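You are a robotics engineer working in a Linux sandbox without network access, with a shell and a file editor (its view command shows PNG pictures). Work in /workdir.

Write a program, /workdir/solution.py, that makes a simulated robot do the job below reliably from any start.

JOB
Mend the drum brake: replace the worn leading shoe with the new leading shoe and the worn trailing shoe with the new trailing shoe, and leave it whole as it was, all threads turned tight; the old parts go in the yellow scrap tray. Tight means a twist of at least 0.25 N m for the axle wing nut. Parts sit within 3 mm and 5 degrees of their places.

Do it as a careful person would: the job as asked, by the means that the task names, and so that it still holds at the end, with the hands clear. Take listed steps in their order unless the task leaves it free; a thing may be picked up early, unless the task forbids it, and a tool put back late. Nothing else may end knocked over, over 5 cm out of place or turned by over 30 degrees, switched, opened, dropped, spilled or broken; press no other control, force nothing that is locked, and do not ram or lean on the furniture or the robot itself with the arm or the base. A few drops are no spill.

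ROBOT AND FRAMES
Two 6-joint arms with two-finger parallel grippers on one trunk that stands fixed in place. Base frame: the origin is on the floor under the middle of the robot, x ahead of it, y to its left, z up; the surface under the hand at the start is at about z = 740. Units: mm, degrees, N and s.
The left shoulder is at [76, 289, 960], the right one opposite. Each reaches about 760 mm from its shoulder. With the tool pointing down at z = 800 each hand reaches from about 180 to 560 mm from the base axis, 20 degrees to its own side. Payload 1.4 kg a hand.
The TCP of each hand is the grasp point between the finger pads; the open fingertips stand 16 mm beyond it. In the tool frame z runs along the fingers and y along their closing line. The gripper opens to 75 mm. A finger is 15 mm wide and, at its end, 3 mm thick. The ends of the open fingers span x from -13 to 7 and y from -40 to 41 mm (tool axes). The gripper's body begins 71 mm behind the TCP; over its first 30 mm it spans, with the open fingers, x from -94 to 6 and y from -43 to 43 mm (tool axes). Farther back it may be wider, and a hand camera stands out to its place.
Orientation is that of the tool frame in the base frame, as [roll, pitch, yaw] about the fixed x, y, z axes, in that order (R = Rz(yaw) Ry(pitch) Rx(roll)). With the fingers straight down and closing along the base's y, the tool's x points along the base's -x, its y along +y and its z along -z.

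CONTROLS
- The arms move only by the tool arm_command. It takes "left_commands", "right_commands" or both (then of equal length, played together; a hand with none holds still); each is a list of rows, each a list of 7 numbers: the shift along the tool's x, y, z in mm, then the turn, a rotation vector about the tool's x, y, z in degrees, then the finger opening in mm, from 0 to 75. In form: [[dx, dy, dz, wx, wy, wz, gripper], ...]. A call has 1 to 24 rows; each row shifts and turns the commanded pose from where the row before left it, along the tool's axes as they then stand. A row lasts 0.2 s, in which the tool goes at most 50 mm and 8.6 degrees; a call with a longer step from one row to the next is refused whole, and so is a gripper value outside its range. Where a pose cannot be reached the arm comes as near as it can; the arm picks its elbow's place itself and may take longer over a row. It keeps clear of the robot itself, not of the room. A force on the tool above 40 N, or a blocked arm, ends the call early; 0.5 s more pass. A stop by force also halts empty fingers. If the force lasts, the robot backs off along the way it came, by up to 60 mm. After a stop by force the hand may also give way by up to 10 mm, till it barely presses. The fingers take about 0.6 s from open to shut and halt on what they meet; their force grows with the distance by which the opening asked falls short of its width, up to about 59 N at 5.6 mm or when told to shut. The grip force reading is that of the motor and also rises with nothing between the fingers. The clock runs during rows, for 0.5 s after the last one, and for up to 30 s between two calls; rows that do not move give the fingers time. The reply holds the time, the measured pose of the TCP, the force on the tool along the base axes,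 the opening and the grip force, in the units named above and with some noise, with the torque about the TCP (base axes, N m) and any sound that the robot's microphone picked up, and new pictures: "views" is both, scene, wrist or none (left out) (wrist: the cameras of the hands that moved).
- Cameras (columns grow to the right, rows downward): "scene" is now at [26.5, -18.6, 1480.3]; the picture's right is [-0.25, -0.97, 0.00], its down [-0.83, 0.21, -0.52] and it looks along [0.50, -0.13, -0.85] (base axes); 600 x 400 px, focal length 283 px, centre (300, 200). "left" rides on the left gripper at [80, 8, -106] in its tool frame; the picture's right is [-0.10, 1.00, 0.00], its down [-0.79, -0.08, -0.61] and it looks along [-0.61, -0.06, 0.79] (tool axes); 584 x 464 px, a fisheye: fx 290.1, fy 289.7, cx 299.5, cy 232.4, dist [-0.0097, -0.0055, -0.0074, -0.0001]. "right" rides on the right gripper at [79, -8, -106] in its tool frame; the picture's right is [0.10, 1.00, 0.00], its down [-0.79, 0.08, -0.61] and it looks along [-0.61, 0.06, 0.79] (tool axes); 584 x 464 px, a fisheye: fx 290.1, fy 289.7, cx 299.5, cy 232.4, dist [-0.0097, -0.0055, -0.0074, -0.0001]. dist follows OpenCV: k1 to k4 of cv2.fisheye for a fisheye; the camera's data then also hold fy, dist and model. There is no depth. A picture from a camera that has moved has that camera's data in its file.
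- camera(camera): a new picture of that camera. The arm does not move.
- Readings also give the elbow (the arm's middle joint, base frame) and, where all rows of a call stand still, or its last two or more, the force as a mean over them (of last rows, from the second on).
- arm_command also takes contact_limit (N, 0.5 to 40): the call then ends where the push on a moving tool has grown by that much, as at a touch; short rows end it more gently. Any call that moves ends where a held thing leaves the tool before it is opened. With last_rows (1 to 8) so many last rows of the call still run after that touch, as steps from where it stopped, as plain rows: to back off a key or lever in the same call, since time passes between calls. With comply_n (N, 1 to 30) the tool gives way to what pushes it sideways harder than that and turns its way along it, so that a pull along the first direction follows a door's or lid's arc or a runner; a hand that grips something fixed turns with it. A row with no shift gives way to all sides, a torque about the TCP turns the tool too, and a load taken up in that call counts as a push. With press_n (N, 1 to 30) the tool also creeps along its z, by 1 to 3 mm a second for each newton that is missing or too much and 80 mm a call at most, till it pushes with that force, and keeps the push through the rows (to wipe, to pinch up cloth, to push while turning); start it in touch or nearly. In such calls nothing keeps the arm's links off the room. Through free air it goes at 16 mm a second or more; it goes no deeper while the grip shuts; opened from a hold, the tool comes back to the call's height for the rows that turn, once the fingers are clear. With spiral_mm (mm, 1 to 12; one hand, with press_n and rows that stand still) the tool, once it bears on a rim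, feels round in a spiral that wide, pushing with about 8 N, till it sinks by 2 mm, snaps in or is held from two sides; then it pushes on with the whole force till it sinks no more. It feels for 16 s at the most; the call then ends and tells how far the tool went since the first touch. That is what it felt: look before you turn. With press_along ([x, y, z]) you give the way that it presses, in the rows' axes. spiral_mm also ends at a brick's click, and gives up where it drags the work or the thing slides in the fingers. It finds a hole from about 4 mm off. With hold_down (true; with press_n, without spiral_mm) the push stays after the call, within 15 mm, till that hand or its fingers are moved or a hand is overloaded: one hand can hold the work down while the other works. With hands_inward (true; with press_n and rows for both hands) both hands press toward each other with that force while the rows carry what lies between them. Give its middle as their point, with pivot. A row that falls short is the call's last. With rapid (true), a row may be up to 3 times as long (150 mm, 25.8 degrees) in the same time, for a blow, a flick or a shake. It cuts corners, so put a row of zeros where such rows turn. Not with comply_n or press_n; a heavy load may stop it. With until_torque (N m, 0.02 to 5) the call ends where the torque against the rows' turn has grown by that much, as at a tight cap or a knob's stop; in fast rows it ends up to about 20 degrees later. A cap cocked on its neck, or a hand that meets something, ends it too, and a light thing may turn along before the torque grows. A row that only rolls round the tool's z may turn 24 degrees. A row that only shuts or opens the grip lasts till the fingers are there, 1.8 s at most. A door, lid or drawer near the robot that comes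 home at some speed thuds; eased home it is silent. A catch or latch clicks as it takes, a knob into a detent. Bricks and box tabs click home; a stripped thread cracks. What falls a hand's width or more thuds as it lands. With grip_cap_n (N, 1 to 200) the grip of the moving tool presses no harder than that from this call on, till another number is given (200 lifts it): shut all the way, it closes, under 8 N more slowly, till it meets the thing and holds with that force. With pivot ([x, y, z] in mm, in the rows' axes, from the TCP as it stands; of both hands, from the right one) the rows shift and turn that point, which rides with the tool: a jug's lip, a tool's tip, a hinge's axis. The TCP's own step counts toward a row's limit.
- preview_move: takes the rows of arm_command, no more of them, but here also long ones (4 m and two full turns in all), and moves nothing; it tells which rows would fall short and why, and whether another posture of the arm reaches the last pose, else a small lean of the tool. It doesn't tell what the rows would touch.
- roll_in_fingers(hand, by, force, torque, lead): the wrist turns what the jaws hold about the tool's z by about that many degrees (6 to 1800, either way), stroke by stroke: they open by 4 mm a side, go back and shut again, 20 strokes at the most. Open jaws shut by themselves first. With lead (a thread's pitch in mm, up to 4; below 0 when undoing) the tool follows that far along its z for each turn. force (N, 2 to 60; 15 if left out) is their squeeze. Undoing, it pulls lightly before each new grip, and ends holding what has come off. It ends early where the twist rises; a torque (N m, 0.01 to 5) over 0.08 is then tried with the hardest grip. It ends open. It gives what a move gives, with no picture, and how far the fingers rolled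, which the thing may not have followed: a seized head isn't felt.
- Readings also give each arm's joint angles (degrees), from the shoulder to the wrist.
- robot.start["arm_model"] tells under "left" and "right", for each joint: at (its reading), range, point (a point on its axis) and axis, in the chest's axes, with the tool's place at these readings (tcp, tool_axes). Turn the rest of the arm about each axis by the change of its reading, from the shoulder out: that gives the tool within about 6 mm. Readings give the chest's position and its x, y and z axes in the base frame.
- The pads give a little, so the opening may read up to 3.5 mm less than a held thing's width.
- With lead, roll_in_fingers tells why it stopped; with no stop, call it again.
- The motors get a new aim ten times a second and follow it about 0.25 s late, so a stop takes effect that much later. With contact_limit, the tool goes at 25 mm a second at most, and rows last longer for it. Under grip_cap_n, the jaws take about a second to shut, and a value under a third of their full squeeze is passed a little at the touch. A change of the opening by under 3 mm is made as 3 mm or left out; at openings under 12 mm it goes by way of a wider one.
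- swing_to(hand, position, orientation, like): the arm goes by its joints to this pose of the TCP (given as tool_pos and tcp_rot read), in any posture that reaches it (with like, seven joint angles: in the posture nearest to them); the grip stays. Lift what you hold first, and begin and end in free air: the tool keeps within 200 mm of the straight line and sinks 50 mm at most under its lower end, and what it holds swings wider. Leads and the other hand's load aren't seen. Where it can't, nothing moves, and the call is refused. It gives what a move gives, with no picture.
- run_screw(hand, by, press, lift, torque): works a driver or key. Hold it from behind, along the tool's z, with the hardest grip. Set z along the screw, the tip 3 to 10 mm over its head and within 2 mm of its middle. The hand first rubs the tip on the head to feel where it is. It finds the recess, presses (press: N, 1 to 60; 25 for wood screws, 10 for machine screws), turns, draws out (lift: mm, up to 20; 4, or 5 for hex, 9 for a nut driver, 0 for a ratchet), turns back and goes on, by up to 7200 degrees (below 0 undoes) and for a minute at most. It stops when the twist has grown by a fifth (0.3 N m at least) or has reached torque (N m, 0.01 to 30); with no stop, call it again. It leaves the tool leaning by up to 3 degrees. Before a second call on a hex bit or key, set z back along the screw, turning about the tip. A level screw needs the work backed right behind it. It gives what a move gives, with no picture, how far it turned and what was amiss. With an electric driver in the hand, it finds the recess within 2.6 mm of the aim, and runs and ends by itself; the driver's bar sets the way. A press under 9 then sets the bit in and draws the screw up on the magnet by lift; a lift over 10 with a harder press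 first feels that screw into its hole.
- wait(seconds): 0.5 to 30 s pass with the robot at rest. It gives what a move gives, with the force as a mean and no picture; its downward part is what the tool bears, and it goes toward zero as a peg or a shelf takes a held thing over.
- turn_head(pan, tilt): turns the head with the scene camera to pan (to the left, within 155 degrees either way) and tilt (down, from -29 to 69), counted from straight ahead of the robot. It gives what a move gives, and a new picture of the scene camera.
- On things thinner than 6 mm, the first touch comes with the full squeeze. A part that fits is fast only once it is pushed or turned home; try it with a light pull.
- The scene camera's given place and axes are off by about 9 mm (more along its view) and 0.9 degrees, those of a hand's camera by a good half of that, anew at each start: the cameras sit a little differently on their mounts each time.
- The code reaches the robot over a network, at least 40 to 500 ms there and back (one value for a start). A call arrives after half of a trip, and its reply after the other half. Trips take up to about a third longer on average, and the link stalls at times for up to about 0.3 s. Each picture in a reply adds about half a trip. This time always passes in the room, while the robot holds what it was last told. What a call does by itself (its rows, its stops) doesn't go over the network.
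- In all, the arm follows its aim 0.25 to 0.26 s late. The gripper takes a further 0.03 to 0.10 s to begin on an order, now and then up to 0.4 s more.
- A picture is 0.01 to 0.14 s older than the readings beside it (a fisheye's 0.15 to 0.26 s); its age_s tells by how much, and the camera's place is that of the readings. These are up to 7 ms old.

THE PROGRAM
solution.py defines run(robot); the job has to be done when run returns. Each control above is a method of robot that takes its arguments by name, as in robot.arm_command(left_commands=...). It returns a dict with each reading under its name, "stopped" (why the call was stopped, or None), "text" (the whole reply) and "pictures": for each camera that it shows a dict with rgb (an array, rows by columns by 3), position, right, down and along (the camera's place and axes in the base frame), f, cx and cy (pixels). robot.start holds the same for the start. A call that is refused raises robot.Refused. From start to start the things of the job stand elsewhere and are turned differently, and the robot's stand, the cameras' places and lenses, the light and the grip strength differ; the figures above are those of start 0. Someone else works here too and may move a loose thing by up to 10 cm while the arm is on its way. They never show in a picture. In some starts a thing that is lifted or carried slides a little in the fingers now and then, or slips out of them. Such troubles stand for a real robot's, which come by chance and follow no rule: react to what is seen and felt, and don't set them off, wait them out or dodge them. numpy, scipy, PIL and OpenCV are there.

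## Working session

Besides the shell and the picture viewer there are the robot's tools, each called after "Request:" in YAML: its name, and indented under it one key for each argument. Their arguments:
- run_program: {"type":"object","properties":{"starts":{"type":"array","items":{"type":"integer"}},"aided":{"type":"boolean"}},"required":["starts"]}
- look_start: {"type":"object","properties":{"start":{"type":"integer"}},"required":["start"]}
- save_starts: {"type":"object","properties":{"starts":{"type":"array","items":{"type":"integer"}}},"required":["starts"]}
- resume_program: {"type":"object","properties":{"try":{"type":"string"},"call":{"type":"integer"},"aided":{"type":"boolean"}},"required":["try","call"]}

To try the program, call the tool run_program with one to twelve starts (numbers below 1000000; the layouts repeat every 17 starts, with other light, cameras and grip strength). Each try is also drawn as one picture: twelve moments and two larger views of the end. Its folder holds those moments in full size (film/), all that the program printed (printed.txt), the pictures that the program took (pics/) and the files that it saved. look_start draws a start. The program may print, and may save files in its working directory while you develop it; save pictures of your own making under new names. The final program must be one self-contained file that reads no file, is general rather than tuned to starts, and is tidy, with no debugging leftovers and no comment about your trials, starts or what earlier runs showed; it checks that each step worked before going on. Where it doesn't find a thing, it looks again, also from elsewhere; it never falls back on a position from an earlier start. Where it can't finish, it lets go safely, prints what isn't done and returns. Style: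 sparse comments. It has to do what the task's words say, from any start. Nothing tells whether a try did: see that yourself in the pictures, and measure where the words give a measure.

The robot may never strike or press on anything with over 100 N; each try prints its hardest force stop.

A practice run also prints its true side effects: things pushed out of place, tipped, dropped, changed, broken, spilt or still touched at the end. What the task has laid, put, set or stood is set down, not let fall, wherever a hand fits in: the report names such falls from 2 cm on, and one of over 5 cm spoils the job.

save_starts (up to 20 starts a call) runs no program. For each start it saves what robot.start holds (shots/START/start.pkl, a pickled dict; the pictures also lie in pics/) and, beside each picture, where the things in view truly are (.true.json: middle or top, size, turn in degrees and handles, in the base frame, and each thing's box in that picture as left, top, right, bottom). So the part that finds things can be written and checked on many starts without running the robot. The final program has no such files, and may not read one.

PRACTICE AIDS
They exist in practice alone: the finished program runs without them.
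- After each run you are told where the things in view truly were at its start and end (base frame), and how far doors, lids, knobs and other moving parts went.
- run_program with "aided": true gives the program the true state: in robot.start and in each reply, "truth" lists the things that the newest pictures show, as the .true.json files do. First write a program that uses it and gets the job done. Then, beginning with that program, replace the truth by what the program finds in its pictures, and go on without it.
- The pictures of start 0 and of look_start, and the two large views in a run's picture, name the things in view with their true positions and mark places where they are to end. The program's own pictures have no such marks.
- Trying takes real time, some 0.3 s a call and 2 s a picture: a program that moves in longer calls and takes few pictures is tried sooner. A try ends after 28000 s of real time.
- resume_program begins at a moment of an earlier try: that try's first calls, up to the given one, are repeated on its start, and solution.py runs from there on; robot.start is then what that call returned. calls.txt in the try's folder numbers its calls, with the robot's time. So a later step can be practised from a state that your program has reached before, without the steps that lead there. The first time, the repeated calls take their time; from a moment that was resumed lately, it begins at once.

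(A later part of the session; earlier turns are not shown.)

```bash
cd /workdir && python3 - <<'E'
import pickle
def load(p):
    f=open(p,'rb'); out=[]
    try:
        while 1: out.append(pickle.load(f))
    except EOFError: pass
    return out
L=load('runs/026_start4/log.pkl')
for n,name,kw,rep in L:
    if n in (264,265,266,283,284,285,286):
        print(n,name,{k:v for k,v in kw.items() if 'commands' not in k}, len(kw.get('left_commands',[])), rep['t'], rep['left_tool_pos'], rep['left_gripper_width'], rep['left_grip_force'], rep['left_force'])
        if n in (266,286): print(rep['text'][:600]); print([[round(x,1) for x in r] for r in kw['left_commands']])
E
grep -n "" runs/026_start4/printed.txt | sed -n '/STEP 5/,/STEP 6/p' | cut -c1-160
```

```text
264 arm_command {} 10 515.6 [446.3, 80.6, 784.6] 21.0 0.0 [-1.5, 0.9, 0.2]
265 arm_command {'grip_cap_n': 200} 1 516.6 [447.6, 80.3, 785.3] 7.3 52.0 [0.9, -0.1, -0.3]
266 arm_command {} 13 518.6 [449.4, 78.1, 810.1] 0.0 39.9 [-1.4, 0.4, -1.9]
t: 518.6
left_tool_pos: [449.4, 78.1, 810.1]
left_tcp_rot: [-176.7, 32.2, 151.6]
left_force: [-1.4, 0.4, -1.9]
left_moment: [0.02, -0.06, -0.03]
left_gripper_width: 0.0
left_grip_force: 39.9
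left_joint angles: [28.5, 30.8, 0.0, 109.5, 7.5, 86.7, 0.1]
left_elbow: [195.9, 225.9, 1187.2]
right_tool_pos: [331.7, -295.2, 1000.6]
right_tcp_rot: [-177.8, -1.4, -179.0]
right_force: [-0.2, 0.7, 0.1]
right_moment: [0.03, -0.01, 0.02]
right_gripper_width: 21.4
right_grip_force: 0.0
right_joint angles: [2.2, 10.9, 0.0, 88.1, 82.3, 92.1, 1.2]
right_elbow: [130.1, -296.9, 1219.1]
left joints allow a turn ab
[[-11.0, -1.0, -7.0, 0.4, -1.3, 0.2, 0.0], [-1.5, -0.1, -2.4, 0.0, -0.0, -0.0, 0.0], [-1.5, -0.1, -2.4, -0.0, -0.0, 0.0, 0.0], [-1.5, -0.1, -2.4, -0.0, -0.0, 0.0, 0.0], [-1.5, -0.1, -2.4, -0.0, -0.0, 0.0, 0.0], [-1.5, -0.1, -2.4, -0.0, -0.0, 0.0, 0.0], [-1.5, -0.1, -2.4, -0.0, -0.0, 0.0, 0.0], [-1.5, -0.1, -2.4, -0.0, -0.0, 0.0, 0.0], [-1.5, -0.1, -2.4, -0.0, -0.0, 0.0, 0.0], [-1.5, -0.1, -2.4, -0.0, -0.0, 0.0, 0.0], [2.5, 0.3, 1.8, -0.0, 0.3, -0.0, 0.0], [0.0, -0.3, 0.0, 0.0, 0.0, 0.0, 0.0], [-0.0, 0.2, -0.0, -0.0, -0.0, -0.0, 0.0]]
283 arm_command {} 13 554.0 [441.5, 89.7, 810.4] 7.6 52.0 [-0.3, -0.3, -1.5]
284 wait {'seconds': 0.5} 0 555.0 [441.6, 89.7, 810.5] 7.6 52.4 [-0.9, 0.4, -1.0]
104:STEP 5 fit the new leading shoe @254 t 498
105:    lean 28 @255
106:   51 l see new leading shoe sup 0.88 sh 1.00 d [ 2.8 -0.9  3.1  0.3 -0.3  0.4] at [473.5 134.1  15.2] [-0.2 -0.3  1.2] @258
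107:   52 l see new leading shoe sup 0.93 sh 0.95 d [-1.  -0.3  0.5  0.5 -0.1  0.1] at [473.7 134.   15.4] [ 0.  -0.1  1.3] @262
108:  !! call 266 arm_command {'stopped': 'stopped in row 9 (left hand): the held thing left the tool; the commanded pose is now the measured one'}
109:    MISHAP stopped in row 9 (left hand): the held thing left the tool; the commanded pose is now the measured one @266
110:   53 l NOTHELD new leading shoe sup 0.44 sh 0.92 d [-1.2  2.7 -4.1 16.8 23.9  1.6] at [475.7 132.6  39. ] [-0.1 -0.4  1.4] @268
111:    search new leading shoe [470.3 142.1 752.4  -0.6  -0.2  -0.6] 9s @272
112:   54 l see new leading shoe sup 0.84 sh 1.00 d [-0.1  0.1  0.2  0.   0.1 -0.1] at [470.2 142.2  12.6] [-0.6 -0.1 -0.7] @272
113:    lean 28 @272
114:   55 l see new leading shoe sup 0.87 sh 1.00 d [ 0.7 -2.3  2.2  0.2 -0.1 -0.1] at [469.  141.4  13.2] [-0.3 -0.1 -0.9] @275
115:   56 l see new leading shoe sup 0.92 sh 0.95 d [-1.2  0.4  1.2  0.4  0.2 -0.1] at [468.5 141.7  13.7] [ 0.   0.3 -0.9] @279
116:   57 l held new leading shoe sup 0.83 sh 0.82 d [ 0.5 -0.   0.5  0.3 -0.1  0. ] at [468.1 142.3  39.5] [ 0.4  0.4 -0.9] @285
117:    width 7.6 @285
118:  !! call 286 arm_command {'stopped': 'stopped in row 4 (left hand): the held thing left the tool; the commanded pose is now the measured one'}
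119:    MISHAP stopped in row 4 (left hand): the held thing left the tool; the commanded pose is now the measured one @286
120:   58 l NOTHELD new leading shoe sup 0.40 sh 0.79 d [ 2.9  0.8 13.3  7.8  9.5 -1.4] at [469.7 141.2 118.7] [ 0.1 -0.1 -1. ] @288
121:    search new leading shoe [411.  150.4 753.7  -0.2   0.9  25.8] 10s @292
122:   59 l see new leading shoe sup 0.86 sh 1.00 d [ 0.   0.   0.1 -0.   0.2 -0.1] at [411.  150.4  13.8] [-0.2  1.1 25.7] @292
123:    lean 28 @292
124:   60 l see new leading shoe sup 0.90 sh 1.00 d [-0.1 -1.9 -0.5 -0.2 -0.7 -0.1] at [411.6 150.5  13.6] [ 0.1  0.2 25.9] @295
125:   61 l see new leading shoe sup 0.90 sh 0.94 d [-0.7 -0.2  0.9  0.2  0.  -0.1] at [411.3 150.3  13.8] [ 0.1  0.5 25.9] @299
126:   62 l held new leading shoe sup 0.87 sh 0.82 d [-0.4  0.1  0.5  0.6 -0.6  0.9] at [410.5 150.5  40.4] [ 0.8  0.3 26.7] @306
127:    width 7.6 @306
128:   63 l held new leading shoe sup 0.85 sh 0.82 d [-0.   0.   0.1  0.3  0.1  0.1] at [507.4 -84.  165.4] [-5.6 -4.7  6.5] @309
129:   64 l see brake sup 0.88 sh 0.70 d [ 0.7  2.5 -0.6 -0.   0.4  0.5] at [505.3 -78.8  -0.4] [-0.  -0.   4.4] @309
130:   65 l held new leading shoe sup 0.83 sh 0.72 d [ 0.  -0.  -0.1 -0.2  0.1  0. ] at [504.  -80.5  76.4] [-0.1  0.1  6.3] @313
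131:   66 l see brake sup 0.87 sh 0.93 d [ 1.8 -0.5  0.9 -0.1 -0.1  0. ] at [505.4 -78.8  -0.4] [-0.  -0.1  4.4] @313
132:    slide [-0.9  0.4 -2.1  0.9  0.1  0.5] @313
133:   67 l held new leading shoe sup 0.83 sh 0.72 d [ 0.2 -0.1  0.1  0.2 -0.2 -0. ] at [505.2 -80.   67.4] [ 0.2 -0.2  6.4] @321
134:   68 l see brake sup 0.85 sh 0.94 d [-0.4  0.2 -0.3 -0.1 -0.  -0. ] at [505.4 -78.8  -0.4] [-0.  -0.1  4.4] @321
135:    touch -6.72 @325
136:    home -1.93 @327
137:   69 l see brake sup 0.84 sh 0.98 d [-1.1  1.1 -0.3 -0.1  0.  -0. ] at [505.4 -78.8  -0.4] [-0.  -0.1  4.4] @333
138:   70 l meas new leading shoe sup 0.86 sh 0.86 d [ 0.  -0.1  0.1  0.1  0.  -0.5] @333
139:    seat [ 0.  -0.1 45.1  0.1  0.  -0.5] @333
140:STEP 6 scrap the worn trailing shoe @333 t 637Traceback (most recent call last):
  File "<stdin>", line 11, in <module>
KeyError: 't'
```

Request:
run_program:
  starts: [102,104,105,107,109,111]
  aided: true

```text
start 102: the program ran to its end; ended at 1354 s after 678 calls; force stops 0; side effects: none; picture: runs/027_start102/film.png
truly, at the start (base frame, mm): brake back plate middle [492.0, -31.0, 798.0], turned -92.0 degrees; new leading shoe middle [475.0, 146.0, 758.0], turned -90.0 degrees; new trailing shoe middle [475.0, 228.0, 758.0], turned 90.0 degrees; brake drum middle [492.0, -31.0, 807.0], turned -92.0 degrees; axle wing nut middle [492.0, -31.0, 849.0], turned -92.0 degrees; tray top [490.0, -319.0, 744.0], turned -117.0 degrees; brake parts board middle [545.0, 242.0, 749.0], turned -90.0 degrees; yellow scrap tray middle [490.0, -319.0, 757.0], turned -117.0 degrees
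truly, at the end (base frame, mm): brake back plate middle [492.0, -31.0, 798.0], turned -92.0 degrees; new leading shoe middle [491.0, -57.0, 785.0], turned -91.0 degrees; new trailing shoe middle [493.0, -4.0, 785.0], turned 88.0 degrees; red horseshoe spring middle [496.0, -31.0, 785.0], turned -92.0 degrees; brake drum middle [492.0, -31.0, 807.0], turned -91.0 degrees; axle wing nut middle [492.0, -31.0, 849.0], turned 45.0 degrees; worn leading shoe middle [467.0, -353.0, 753.0], turned -117.0 degrees; worn trailing shoe middle [507.0, -282.0, 753.0], turned 63.0 degrees; tray top [490.0, -319.0, 744.0], turned -117.0 degrees; yellow scrap tray middle [490.0, -319.0, 757.0], turned -117.0 degrees; brake parts board middle [545.0, 242.0, 749.0], turned -90.0 degrees
0.  -0.1 -0. ] at [495.3 -36.   -0.2] [-0.1  0.  -2.1] @644
   138 r meas nut sup 0.75 sh 0.95 d [ 0.   0.1 -0.  -0.   0.1 -1.4] @644
    turn 74 -88 17.8 0.03 False 97.71 @647
   139 r see brake sup 0.90 sh 0.94 d [0.  0.  0.1 0.1 0.  0.1] at [495.3 -36.   -0.2] [-0.1  0.  -2.1] @650
   140 r meas nut sup 0.74 sh 0.93 d [-0.   0.1  0.  -0.4 -0.4  1. ] @650
    turn 77 -91 46.8 0.09 False 97.36 @653
   141 r see brake sup 0.89 sh 0.97 d [-0.2 -0.  -0.2 -0.   0.   0. ] at [495.3 -36.   -0.2] [-0.1  0.  -2.1] @656
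   142 r meas nut sup 0.72 sh 0.95 d [-0.1 -0.1 -0.   0.1 -0.1 -0.4] @656
  !! call 660 arm_command {'stopped': 'stopped in row 6 (right hand): the torque grew by the amount asked; the commanded pose is now the measured one'}
    turn 76 -20 17.8 -0.04 True 97.26 @660
    turn 56 -3 17.8 0.23 False 97.25 @661
    turn 52 -4 17.8 0.19 False 97.23 @662
    turn 48 -4 17.5 0.15 False 97.22 @663
    turn 44 -4 17.5 0.29 False 97.2 @664
    turn 41 -3 17.2 0.23 False 97.19 @665
    turn 37 -3 17.2 0.35 False 97.18 @666
    turn 34 -3 17.5 0.35 False 97.16 @667
    turn 31 -3 17.5 0.4 False 97.15 @668
    turn 29 -2 17.5 0.39 False 97.14 @669
    turn 26 -2 17.5 0.4 False 97.13 @670
    turn 24 -3 17.5 0.39 False 97.12 @671
    turn 21 -3 17.8 0.34 False 97.11 @672
    turn 19 -3 18.0 0.38 False 97.1 @673
    turn 16 -2 18.0 0.53 False 97.09 @674
   143 r see brake sup 0.90 sh 0.93 d [ 0.  -0.   0.2 -0.2 -0.1 -0.2] at [495.3 -36.   -0.2] [-0.1  0.  -2.1] @677
   144 r meas nut sup 0.79 sh 0.95 d [ 0.   0.1 -0.   0.1 -0.4 30.8] @677
STEP 12 take the hands away @677 t 1350
    truth brake back plate [492.0, -31.0, 798.0] yaw -92.0 tilt 0 [740.0, 856.0]
    truth new leading shoe [491.0, -57.0, 785.0] yaw -91.0 tilt 0 [776.0, 794.0]
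    truth new trailing shoe [493.0, -4.0, 785.0] yaw 88.0 tilt 180 [776.0, 794.0]
    truth brake drum [492.0, -31.0, 807.0] yaw -91.0 tilt 0 [777.0, 837.0]
    truth axle wing nut [492.0, -31.0, 849.0] yaw 45.0 tilt 0 [837.0, 861.0]
    truth brake parts board [545.0, 242.0, 749.0] yaw -90.0 tilt 0 [740.0, 759.0]
    truth yellow scrap tray [490.0, -319.0, 757.0] yaw -117.0 tilt 0 [740.0, 775.0]
    truth drum brake leaflet [818.0, -96.0, 873.0] yaw -91.0 tilt 0 [740.0, 1005.0]
    truth red horseshoe spring [496.0, -31.0, 785.0] yaw -92.0 tilt 0 [780.0, 791.0]
    truth worn leading shoe [467.0, -353.0, 753.0] yaw -117.0 tilt 0 [744.0, 762.0]
    truth worn trailing shoe [507.0, -282.0, 753.0] yaw 63.0 tilt 180 [744.0, 762.0]

start 104: the program ran to its end; ended at 1546 s after 688 calls; force stops 0; side effects: none; picture: runs/027_start104/film.png
truly, at the start (base frame, mm): brake back plate middle [530.0, 68.0, 798.0], turned -88.0 degrees; new leading shoe middle [476.0, 261.0, 758.0], turned -91.0 degrees; new trailing shoe middle [478.0, 343.0, 758.0], turned 89.0 degrees; brake drum middle [530.0, 68.0, 807.0], turned -88.0 degrees; axle wing nut middle [530.0, 68.0, 849.0], turned -88.0 degrees; tray top [494.0, -239.0, 744.0], turned -102.0 degrees; yellow scrap tray middle [494.0, -239.0, 757.0], turned -102.0 degrees; brake parts board middle [549.0, 356.0, 749.0], turned -91.0 degrees
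truly, at the end (base frame, mm): brake back plate middle [531.0, 68.0, 798.0], turned -88.0 degrees; new leading shoe middle [532.0, 41.0, 785.0], turned -87.0 degrees; new trailing shoe middle [529.0, 95.0, 785.0], turned 92.0 degrees; red horseshoe spring middle [287.0, -88.0, 742.0], turned -150.0 degrees; brake drum middle [351.0, 71.0, 770.0], turned -100.0 degrees; axle wing nut middle [337.0, 194.0, 752.0], turned -23.0 degrees; worn leading shoe middle [484.0, -280.0, 753.0], turned -101.0 degrees; worn trailing shoe middle [501.0, -201.0, 753.0], turned 79.0 degrees; tray top [493.0, -239.0, 744.0], turned -102.0 degrees; yellow scrap tray middle [493.0, -239.0, 757.0], turned -102.0 degrees; brake parts board middle [549.0, 356.0, 749.0], turned -91.0 degrees
6 d [-0.8  1.2  0.2  0.1  0.  -0.2] at [528.9  65.4  -0.4] [ 0.  -0.1  2.2] @630
   145 l held spring sup 0.76 sh 0.80 d [ 0.5 -0.1  0.1  1.4  1.5  0.5] at [528.8  65.9  71.1] [1.4 1.5 2.6] @633
   146 l see brake sup 0.71 sh 0.92 d [ 0.  -0.2  0.1 -0.1  0.   0. ] at [528.9  65.3  -0.4] [ 0.  -0.1  2.2] @633
    slide [-0.4 -0.1  4.6 -1.7 -1.5  0.5] @633
   147 l held spring sup 0.62 sh 0.81 d [-0.3  0.   0.3 -0.3  0.5 -0.3] at [528.9  65.7  61.9] [-0.4  0.1  1.8] @640
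   148 l see brake sup 0.71 sh 0.89 d [ 0.8  0.4  0.1 -0.1  0.   0.1] at [529.   65.3  -0.4] [ 0.  -0.1  2.2] @640
    touch -0.5 @649
    spiral -0.51 @650
    spiral -0.83 @651
   149 l held spring sup 0.64 sh 0.81 d [-0.1  0.1  0.1 -0.1 -0.3  0.1] at [528.1  65.8  61.9] [-0.  -0.1  2.2] @657
   150 l see brake sup 0.71 sh 0.89 d [-0.6 -1.  -0.1  0.1 -0.  -0. ] at [529.   65.3  -0.4] [ 0.  -0.1  2.2] @657
    touch -0.05 @662
    spiral -0.04 @663
    spiral -0.07 @664
   151 l held spring sup 0.61 sh 0.80 d [-0.  -0.   0.   0.4  0.4  0.5] at [528.3  65.7  61. ] [0.4 0.3 2.7] @668
   152 l see brake sup 0.65 sh 0.89 d [-0.   0.  -0.1 -0.   0.  -0.1] at [529.   65.3  -0.4] [ 0.  -0.1  2.2] @668
    touch -0.01 @674
    spiral 0.01 @675
    spiral -0.13 @676
    MISHAP the spring does not go in @676
FAILED 8 refit the spring Trouble(Mishap('the spring does not go in')) @676
   153 l held spring sup 0.91 sh 0.89 d [ 0.7 -0.2 -0.3  0.8 -2.   0.9] at [283.1 -89.5  27.6] [  6.9   9.5 -59.2] @680
   154 l see spring sup 0.98 sh 1.00 d [ 0.3 -0.   0.6  0.3 -0.3 -0. ] at [283.1 -90.2   6.8] [  6.9  11.4 -60. ] @686
    truth brake back plate [531.0, 68.0, 798.0] yaw -88.0 tilt 0 [740.0, 856.0]
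    truth new leading shoe [532.0, 41.0, 785.0] yaw -87.0 tilt 0 [776.0, 794.0]
    truth new trailing shoe [529.0, 95.0, 785.0] yaw 92.0 tilt 180 [776.0, 794.0]
    truth brake drum [351.0, 71.0, 770.0] yaw -100.0 tilt 0 [740.0, 800.0]
    truth axle wing nut [337.0, 194.0, 752.0] yaw -23.0 tilt 0 [740.0, 764.0]
    truth yellow scrap tray [493.0, -239.0, 757.0] yaw -102.0 tilt 0 [740.0, 775.0]
    truth brake parts board [549.0, 356.0, 749.0] yaw -91.0 tilt 0 [740.0, 759.0]
    truth drum brake leaflet [829.0, 74.0, 873.0] yaw -90.0 tilt 0 [740.0, 1005.0]
    truth red horseshoe spring [287.0, -88.0, 742.0] yaw -150.0 tilt 12 [732.0, 752.0]
    truth worn leading shoe [484.0, -280.0, 753.0] yaw -101.0 tilt 0 [744.0, 762.0]
    truth worn trailing shoe [501.0, -201.0, 753.0] yaw 79.0 tilt 180 [744.0, 762.0]

start 105: the program ran to its end; ended at 1482 s after 697 calls; force stops 0; side effects: none; picture: runs/027_start105/film.png
truly, at the start (base frame, mm): brake back plate middle [506.0, -80.0, 798.0], turned -91.0 degrees; new leading shoe middle [477.0, 144.0, 758.0], turned -91.0 degrees; new trailing shoe middle [478.0, 227.0, 758.0], turned 89.0 degrees; brake drum middle [506.0, -80.0, 807.0], turned -91.0 degrees; axle wing nut middle [506.0, -80.0, 849.0], turned -91.0 degrees; tray top [436.0, -314.0, 744.0], turned -104.0 degrees; yellow scrap tray middle [436.0, -314.0, 757.0], turned -104.0 degrees; brake parts board middle [549.0, 240.0, 749.0], turned -91.0 degrees
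truly, at the end (base frame, mm): brake back plate middle [506.0, -80.0, 798.0], turned -91.0 degrees; new leading shoe middle [505.0, -107.0, 785.0], turned -90.0 degrees; new trailing shoe middle [506.0, -53.0, 785.0], turned 88.0 degrees; brake drum middle [506.0, -80.0, 807.0], turned -91.0 degrees; axle wing nut middle [506.0, -80.0, 849.0], turned 40.0 degrees; worn leading shoe middle [423.0, -355.0, 753.0], turned -104.0 degrees; worn trailing shoe middle [444.0, -275.0, 753.0], turned 76.0 degrees; tray top [436.0, -314.0, 744.0], turned -104.0 degrees; yellow scrap tray middle [436.0, -314.0, 757.0], turned -104.0 degrees; brake parts board middle [549.0, 240.0, 749.0], turned -91.0 degrees
up 0.93 sh 0.92 d [ 0.1 -0.2  0.1 -0.  -0.   0. ] at [497.4 -85.7  -0.1] [ 0.1  0.  -1.5] @665
   149 r meas nut sup 0.77 sh 0.96 d [ 0.   0.   0.1  0.1 -0.1 -0.7] @665
    turn 69 -89 17.8 0.05 False 97.78 @668
   150 r see brake sup 0.92 sh 0.95 d [-0.   0.2 -0.2 -0.  -0.   0. ] at [497.4 -85.7  -0.1] [ 0.1  0.  -1.5] @671
   151 r meas nut sup 0.73 sh 0.92 d [-0.   0.4 -0.1  0.6 -0.1  1.2] @671
    turn 72 -92 46.7 0.07 False 97.26 @674
   152 r see brake sup 0.93 sh 0.93 d [-0.  -0.2  0.5 -0.   0.  -0.1] at [497.4 -85.7  -0.1] [ 0.1  0.  -1.5] @677
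   153 r meas nut sup 0.72 sh 0.96 d [ 0.  -0.   0.2 -0.2  0.3 -0.7] @677
  !! call 680 arm_command {'stopped': 'stopped in row 5 (right hand): the torque grew by the amount asked; the commanded pose is now the measured one'}
    turn 70 -18 17.8 0.0 True 97.4 @680
    turn 51 -4 17.8 0.19 False 97.38 @681
    turn 47 -5 17.4 0.05 False 97.36 @682
    turn 43 -4 17.4 0.08 False 97.35 @683
    turn 38 -4 17.3 0.2 False 97.33 @684
    turn 34 -3 17.3 0.25 False 97.32 @685
    turn 31 -3 17.4 0.31 False 97.3 @686
    turn 28 -3 17.4 0.33 False 97.29 @687
    turn 25 -3 17.4 0.35 False 97.28 @688
    turn 22 -3 17.6 0.33 False 97.27 @689
    turn 19 -3 17.8 0.27 False 97.25 @690
    turn 15 -3 17.8 0.32 False 97.24 @691
    turn 12 -3 17.8 0.37 False 97.23 @692
    turn 10 -2 17.8 0.53 False 97.22 @693
   154 r see brake sup 0.87 sh 0.95 d [ 0.5  0.2 -0.3 -0.1 -0.2 -0. ] at [497.4 -85.7  -0.1] [ 0.1  0.  -1.5] @696
   155 r meas nut sup 0.76 sh 0.94 d [-0.3 -0.4  0.4  0.4 -0.2 33.2] @696
STEP 12 take the hands away @696 t 1478
    truth brake back plate [506.0, -80.0, 798.0] yaw -91.0 tilt 0 [740.0, 856.0]
    truth new leading shoe [505.0, -107.0, 785.0] yaw -90.0 tilt 0 [776.0, 794.0]
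    truth new trailing shoe [506.0, -53.0, 785.0] yaw 88.0 tilt 180 [776.0, 794.0]
    truth brake drum [506.0, -80.0, 807.0] yaw -91.0 tilt 0 [777.0, 837.0]
    truth axle wing nut [506.0, -80.0, 849.0] yaw 40.0 tilt 0 [837.0, 861.0]
    truth yellow scrap tray [436.0, -314.0, 757.0] yaw -104.0 tilt 0 [740.0, 775.0]
    truth brake parts board [549.0, 240.0, 749.0] yaw -91.0 tilt 0 [740.0, 759.0]
    truth drum brake leaflet [827.0, -51.0, 873.0] yaw -91.0 tilt 0 [740.0, 1005.0]
    truth red horseshoe spring [509.0, -80.0, 785.0] yaw -90.0 tilt 0 [780.0, 791.0]
    truth worn leading shoe [423.0, -355.0, 753.0] yaw -104.0 tilt 0 [744.0, 762.0]
    truth worn trailing shoe [444.0, -275.0, 753.0] yaw 76.0 tilt 180 [744.0, 762.0]

start 107: the program ran to its end; ended at 1123 s after 545 calls; force stops 0; side effects: none; picture: runs/027_start107/film.png
truly, at the start (base frame, mm): brake back plate middle [492.0, 64.0, 798.0], turned -85.0 degrees; new leading shoe middle [479.0, 266.0, 758.0], turned -90.0 degrees; new trailing shoe middle [479.0, 349.0, 758.0], turned 90.0 degrees; brake drum middle [492.0, 64.0, 807.0], turned -85.0 degrees; axle wing nut middle [492.0, 64.0, 849.0], turned -85.0 degrees; tray top [536.0, -204.0, 744.0], turned -78.0 degrees; yellow scrap tray middle [536.0, -204.0, 757.0], turned -78.0 degrees; brake parts board middle [549.0, 362.0, 749.0], turned -90.0 degrees
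truly, at the end (base frame, mm): brake back plate middle [492.0, 64.0, 798.0], turned -85.0 degrees; brake drum middle [493.0, 64.0, 807.0], turned -84.0 degrees; axle wing nut middle [402.0, 65.0, 749.0], turned 121.0 degrees; worn leading shoe middle [541.0, -245.0, 753.0], turned -78.0 degrees; worn trailing shoe middle [527.0, -164.0, 753.0], turned 101.0 degrees; tray top [536.0, -204.0, 744.0], turned -78.0 degrees; brake parts board middle [549.0, 362.0, 749.0], turned -90.0 degrees; yellow scrap tray middle [536.0, -204.0, 757.0], turned -78.0 degrees
1  0.8 -0.2 -0.1 -0.1  0.1] at [485.9  56.9  -0.3] [-0.1  0.1  4.5] @493
    touch -5.07 @502
    home 4.01 @504
   117 l see brake sup 0.89 sh 0.95 d [-1.  -0.5  0.2  0.   0.1 -0.1] at [485.9  56.9  -0.3] [-0.1  0.1  4.5] @509
   118 l meas nut sup 0.37 sh 0.98 d [ 0.1  2.2 -1.1 -7.6 -1.1 10.6] @509
    seat None @509
    search nut [411.9  71.6 740.    5.   -1.7 -91.9] 3s @512
   119 l see nut sup 0.72 sh 1.00 d [ 5.4  3.   0.1  0.  -0.   1.9] at [414.6  66.4   0. ] [ -0.   -0.  -90.1] @512
    MISHAP the nut is not seated @512
    lean 20 @513
   120 l MISS nut sup 0.56 sh 1.01 d [ 3.1  0.6  1.4  0.2 -0.4 -0.1] at [414.6  66.4   0. ] [ -0.   -0.  -90.1] @516
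    search nut [417.3  61.1 734.2  -1.4   2.8 -91.6] 3s @519
   121 l see nut sup 0.65 sh 1.00 d [-1.3 -2.4 -0.3 -0.   0.   3.2] at [415.1  62.3  -0. ] [  0.   -0.  -88.5] @519
   122 l MISS nut sup 0.57 sh 1.01 d [ 0.6 -0.9  0.5 -0.2 -0.2 -0.3] at [415.1  62.3  -0. ] [  0.   -0.  -88.5] @522
    search nut [416.9  61.9 737.5   2.3  -1.  -88.1] 2s @525
   123 l see nut sup 0.69 sh 1.00 d [-0.1 -1.4 -0.2  0.   0.  -0.1] at [415.6  61.9  -0. ] [  0.   -0.  -88.3] @525
   124 l see nut sup 0.62 sh 1.00 d [-1.3  3.7 -2.3  0.4  0.7  1. ] at [416.9  60.7  -0.1] [  0.   -0.  -87.1] @528
    MISHAP the left hand is held up @535
    lean 20 @536
    MISHAP the left hand is held up @537
    lean 20 @538
    MISHAP the left hand is held up @539
    lean 20 @540
    MISHAP the left hand is held up @541
    lean 20 @542
    MISHAP the left hand is held up @543
FAILED 10 put on the nut Trouble(Mishap('the left hand is held up')) @543
    truth brake back plate [492.0, 64.0, 798.0] yaw -85.0 tilt 0 [740.0, 856.0]
    truth new leading shoe [494.0, 37.0, 785.0] yaw -84.0 tilt 0 [776.0, 794.0]
    truth new trailing shoe [489.0, 90.0, 785.0] yaw 95.0 tilt 180 [776.0, 794.0]
    truth brake drum [493.0, 64.0, 807.0] yaw -84.0 tilt 0 [777.0, 837.0]
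    truth axle wing nut [402.0, 65.0, 749.0] yaw 121.0 tilt 90 [734.0, 765.0]
    truth yellow scrap tray [536.0, -204.0, 757.0] yaw -78.0 tilt 0 [740.0, 775.0]
    truth brake parts board [549.0, 362.0, 749.0] yaw -90.0 tilt 0 [740.0, 759.0]
    truth drum brake leaflet [794.0, -55.0, 873.0] yaw -80.0 tilt 0 [740.0, 1005.0]
    truth red horseshoe spring [496.0, 64.0, 785.0] yaw -84.0 tilt 0 [780.0, 791.0]
    truth worn leading shoe [541.0, -245.0, 753.0] yaw -78.0 tilt 0 [744.0, 762.0]
    truth worn trailing shoe [527.0, -164.0, 753.0] yaw 101.0 tilt 180 [744.0, 762.0]

start 109: the program ran to its end; ended at 749 s after 390 calls; force stops 0; side effects: none; picture: runs/027_start109/film.png
truly, at the start (base frame, mm): brake back plate middle [512.0, -91.0, 798.0], turned -103.0 degrees; new leading shoe middle [482.0, 114.0, 758.0], turned -89.0 degrees; new trailing shoe middle [480.0, 196.0, 758.0], turned 91.0 degrees; brake drum middle [512.0, -91.0, 807.0], turned -103.0 degrees; axle wing nut middle [512.0, -91.0, 849.0], turned -103.0 degrees; tray top [487.0, -315.0, 744.0], turned -91.0 degrees; yellow scrap tray middle [487.0, -315.0, 757.0], turned -91.0 degrees; brake parts board middle [550.0, 211.0, 749.0], turned -89.0 degrees
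truly, at the end (base frame, mm): 
  44.1] [-0.4  0.2  1.5] @357
    width 7.0 @357
   77 l held new trailing shoe sup 0.88 sh 0.81 d [ 0.  -0.2  0.2 -0.4  0.1 -0.1] at [521.9 -88.1 172.4] [ -3.5  -5.8 -14.7] @360
   78 l see brake sup 0.87 sh 0.69 d [ 0.7  1.7 -0.1  0.2  0.   0.1] at [517.9 -87.6  -0.1] [ -0.1  -0.  -12.6] @360
   79 l held new trailing shoe sup 0.86 sh 0.81 d [-0.1  0.1  0.2 -0.1 -0.  -0.1] at [517.5 -84.8  76.3] [  0.    0.1 -14.7] @364
   80 l see brake sup 0.83 sh 0.81 d [-0.9 -0.   1.1 -0.3 -0.2 -0. ] at [517.8 -87.6  -0.1] [ -0.1  -0.  -12.6] @364
    slide [-2.8 -0.3 -1.9 -1.2 -0.3  0.9] @364
   81 l held new trailing shoe sup 0.88 sh 0.80 d [-0.  -0.1  0.6 -0.8 -0.2 -0.1] at [517.2 -85.7  69. ] [ -0.7   0.2 -14.8] @370
   82 l see brake sup 0.85 sh 0.83 d [-0.  -0.6  0.3 -0.1 -0.  -0. ] at [517.8 -87.6  -0.1] [ -0.1  -0.  -12.6] @370
    touch -9.09 @375
    home -1.05 @377
   83 l see brake sup 0.83 sh 0.95 d [-0.2 -0.1 -0.1  0.3  0.   0. ] at [517.8 -87.6  -0.1] [ -0.1  -0.  -12.6] @383
   84 l meas new trailing shoe sup 0.91 sh 0.94 d [ 0.1 -0.1  0.1 -0.3 -0.   0.1] @383
    seat [ 0.1 -0.1 45.1 -0.3 -0.   0.1] @383
STEP 8 refit the spring @383 t 738
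    lean 20 @384
    MISHAP the spring is out of reach @384
    lean 20 @385
    MISHAP the spring is out of reach @385
    lean 20 @386
    MISHAP the spring is out of reach @386
    lean 20 @387
    MISHAP the spring is out of reach @387
    lean 20 @388
    MISHAP the spring is out of reach @388
    lean 20 @389
    MISHAP the spring is out of reach @389
FAILED 8 refit the spring Trouble(Mishap('the spring is out of reach')) @389
    truth brake back plate [512.0, -91.0, 798.0] yaw -103.0 tilt 0 [740.0, 856.0]
    truth new leading shoe [482.0, 114.0, 758.0] yaw -89.0 tilt 0 [749.0, 767.0]
    truth new trailing shoe [480.0, 196.0, 758.0] yaw 91.0 tilt 180 [749.0, 767.0]
    truth brake drum [341.0, -45.0, 770.0] yaw -86.0 tilt 0 [740.0, 800.0]
    truth axle wing nut [278.0, 93.0, 752.0] yaw 61.0 tilt 0 [740.0, 764.0]
    truth yellow scrap tray [487.0, -315.0, 757.0] yaw -91.0 tilt 0 [740.0, 775.0]
    truth brake parts board [550.0, 211.0, 749.0] yaw -89.0 tilt 0 [740.0, 759.0]
    truth drum brake leaflet [815.0, -73.0, 873.0] yaw -90.0 tilt 0 [740.0, 1005.0]
    truth red horseshoe spring [338.0, -183.0, 895.0] yaw -68.0 tilt 13 [884.0, 905.0]
    truth worn leading shoe [483.0, -360.0, 907.0] yaw -91.0 tilt 1 [898.0, 917.0]
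    truth worn trailing shoe [517.0, -66.0, 785.0] yaw 77.0 tilt 180 [776.0, 794.0]

start 111: the program ran to its end; ended at 1437 s after 692 calls; force stops 0; side effects: none; picture: runs/027_start111/film.png
truly, at the start (base frame, mm): brake back plate middle [514.0, 13.0, 798.0], turned -88.0 degrees; new leading shoe middle [475.0, 196.0, 758.0], turned -90.0 degrees; new trailing shoe middle [475.0, 278.0, 758.0], turned 90.0 degrees; brake drum middle [514.0, 13.0, 807.0], turned -88.0 degrees; axle wing nut middle [514.0, 13.0, 849.0], turned -88.0 degrees; tray top [542.0, -283.0, 744.0], turned -66.0 degrees; brake parts board middle [545.0, 292.0, 749.0], turned -90.0 degrees; yellow scrap tray middle [542.0, -283.0, 757.0], turned -66.0 degrees
truly, at the end (base frame, mm): brake back plate middle [514.0, 13.0, 798.0], turned -88.0 degrees; brake drum middle [514.0, 13.0, 807.0], turned -68.0 degrees; axle wing nut middle [514.0, 13.0, 849.0], turned -23.0 degrees; worn leading shoe middle [556.0, -321.0, 753.0], turned -65.0 degrees; worn trailing shoe middle [523.0, -246.0, 753.0], turned 114.0 degrees; tray top [542.0, -283.0, 744.0], turned -66.0 degrees; yellow scrap tray middle [542.0, -283.0, 757.0], turned -66.0 degrees; brake parts board middle [545.0, 292.0, 749.0], turned -90.0 degrees
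-0.  -0.1  0.2 -0.3  0.3 -1.3] @654
    turn 13 -90 46.8 0.01 False 98.38 @657
    turn 13 -90 17.7 0.02 False 98.0 @661
   141 l see brake sup 0.77 sh 0.98 d [-0.1 -0.3 -0.3 -0.1 -0.1  0. ] at [521.9  21.4  -0.1] [-0.1 -0.   3. ] @664
   142 l meas nut sup 0.56 sh 0.94 d [ 0.   0.1  0.2  0.2 -0.1 -0.2] @664
    turn 13 -89 46.8 0.03 False 97.82 @667
   143 l see brake sup 0.75 sh 0.96 d [ 0.1 -0.   0.4 -0.1 -0.  -0.1] at [521.9  21.4  -0.1] [-0.1 -0.   3. ] @670
   144 l meas nut sup 0.69 sh 0.95 d [ 0.1 -0.  -0.3  0.2  0.2  3.1] @670
  !! call 673 arm_command {'stopped': 'stopped in row 7 (left hand): the torque grew by the amount asked; the commanded pose is now the measured one'}
    turn 17 -23 17.7 -0.04 True 97.4 @673
    turn -6 -3 17.7 0.21 False 97.38 @674
    turn -10 -4 17.7 0.22 False 97.37 @675
    turn -13 -4 17.7 0.15 False 97.35 @676
    turn -17 -4 17.4 0.06 False 97.33 @677
    turn -22 -4 17.4 0.1 False 97.32 @678
    turn -26 -3 17.4 0.31 False 97.3 @679
    turn -29 -3 17.4 0.33 False 97.29 @680
    turn -33 -3 17.4 0.37 False 97.28 @681
    turn -35 -3 17.4 0.39 False 97.27 @682
    turn -38 -3 17.7 0.32 False 97.25 @683
    turn -41 -4 17.7 0.28 False 97.24 @684
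    turn -45 -3 18.0 0.27 False 97.22 @685
    turn -48 -3 17.7 0.39 False 97.21 @686
    turn -51 -3 17.7 0.45 False 97.2 @687
    turn -53 -2 17.7 0.51 False 97.19 @688
   145 l see brake sup 0.81 sh 0.95 d [-0.8 -0.5 -0.3  0.2  0.3 -0.1] at [521.9  21.4  -0.1] [-0.1 -0.   3. ] @691
   146 l meas nut sup 0.69 sh 0.95 d [ 0.   0.  -0.2  0.1 -0.6 33.3] @691
STEP 12 take the hands away @691 t 1433
    truth brake back plate [514.0, 13.0, 798.0] yaw -88.0 tilt 0 [740.0, 856.0]
    truth new leading shoe [515.0, -14.0, 785.0] yaw -87.0 tilt 0 [776.0, 794.0]
    truth new trailing shoe [513.0, 39.0, 785.0] yaw 92.0 tilt 180 [776.0, 794.0]
    truth brake drum [514.0, 13.0, 807.0] yaw -68.0 tilt 0 [777.0, 837.0]
    truth axle wing nut [514.0, 13.0, 849.0] yaw -23.0 tilt 0 [837.0, 861.0]
    truth brake parts board [545.0, 292.0, 749.0] yaw -90.0 tilt 0 [740.0, 759.0]
    truth yellow scrap tray [542.0, -283.0, 757.0] yaw -66.0 tilt 0 [740.0, 775.0]
    truth drum brake leaflet [816.0, 68.0, 873.0] yaw -92.0 tilt 0 [740.0, 1005.0]
    truth red horseshoe spring [517.0, 13.0, 785.0] yaw -87.0 tilt 0 [780.0, 791.0]
    truth worn leading shoe [556.0, -321.0, 753.0] yaw -65.0 tilt 0 [744.0, 762.0]
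    truth worn trailing shoe [523.0, -246.0, 753.0] yaw 114.0 tilt 180 [744.0, 762.0]
```

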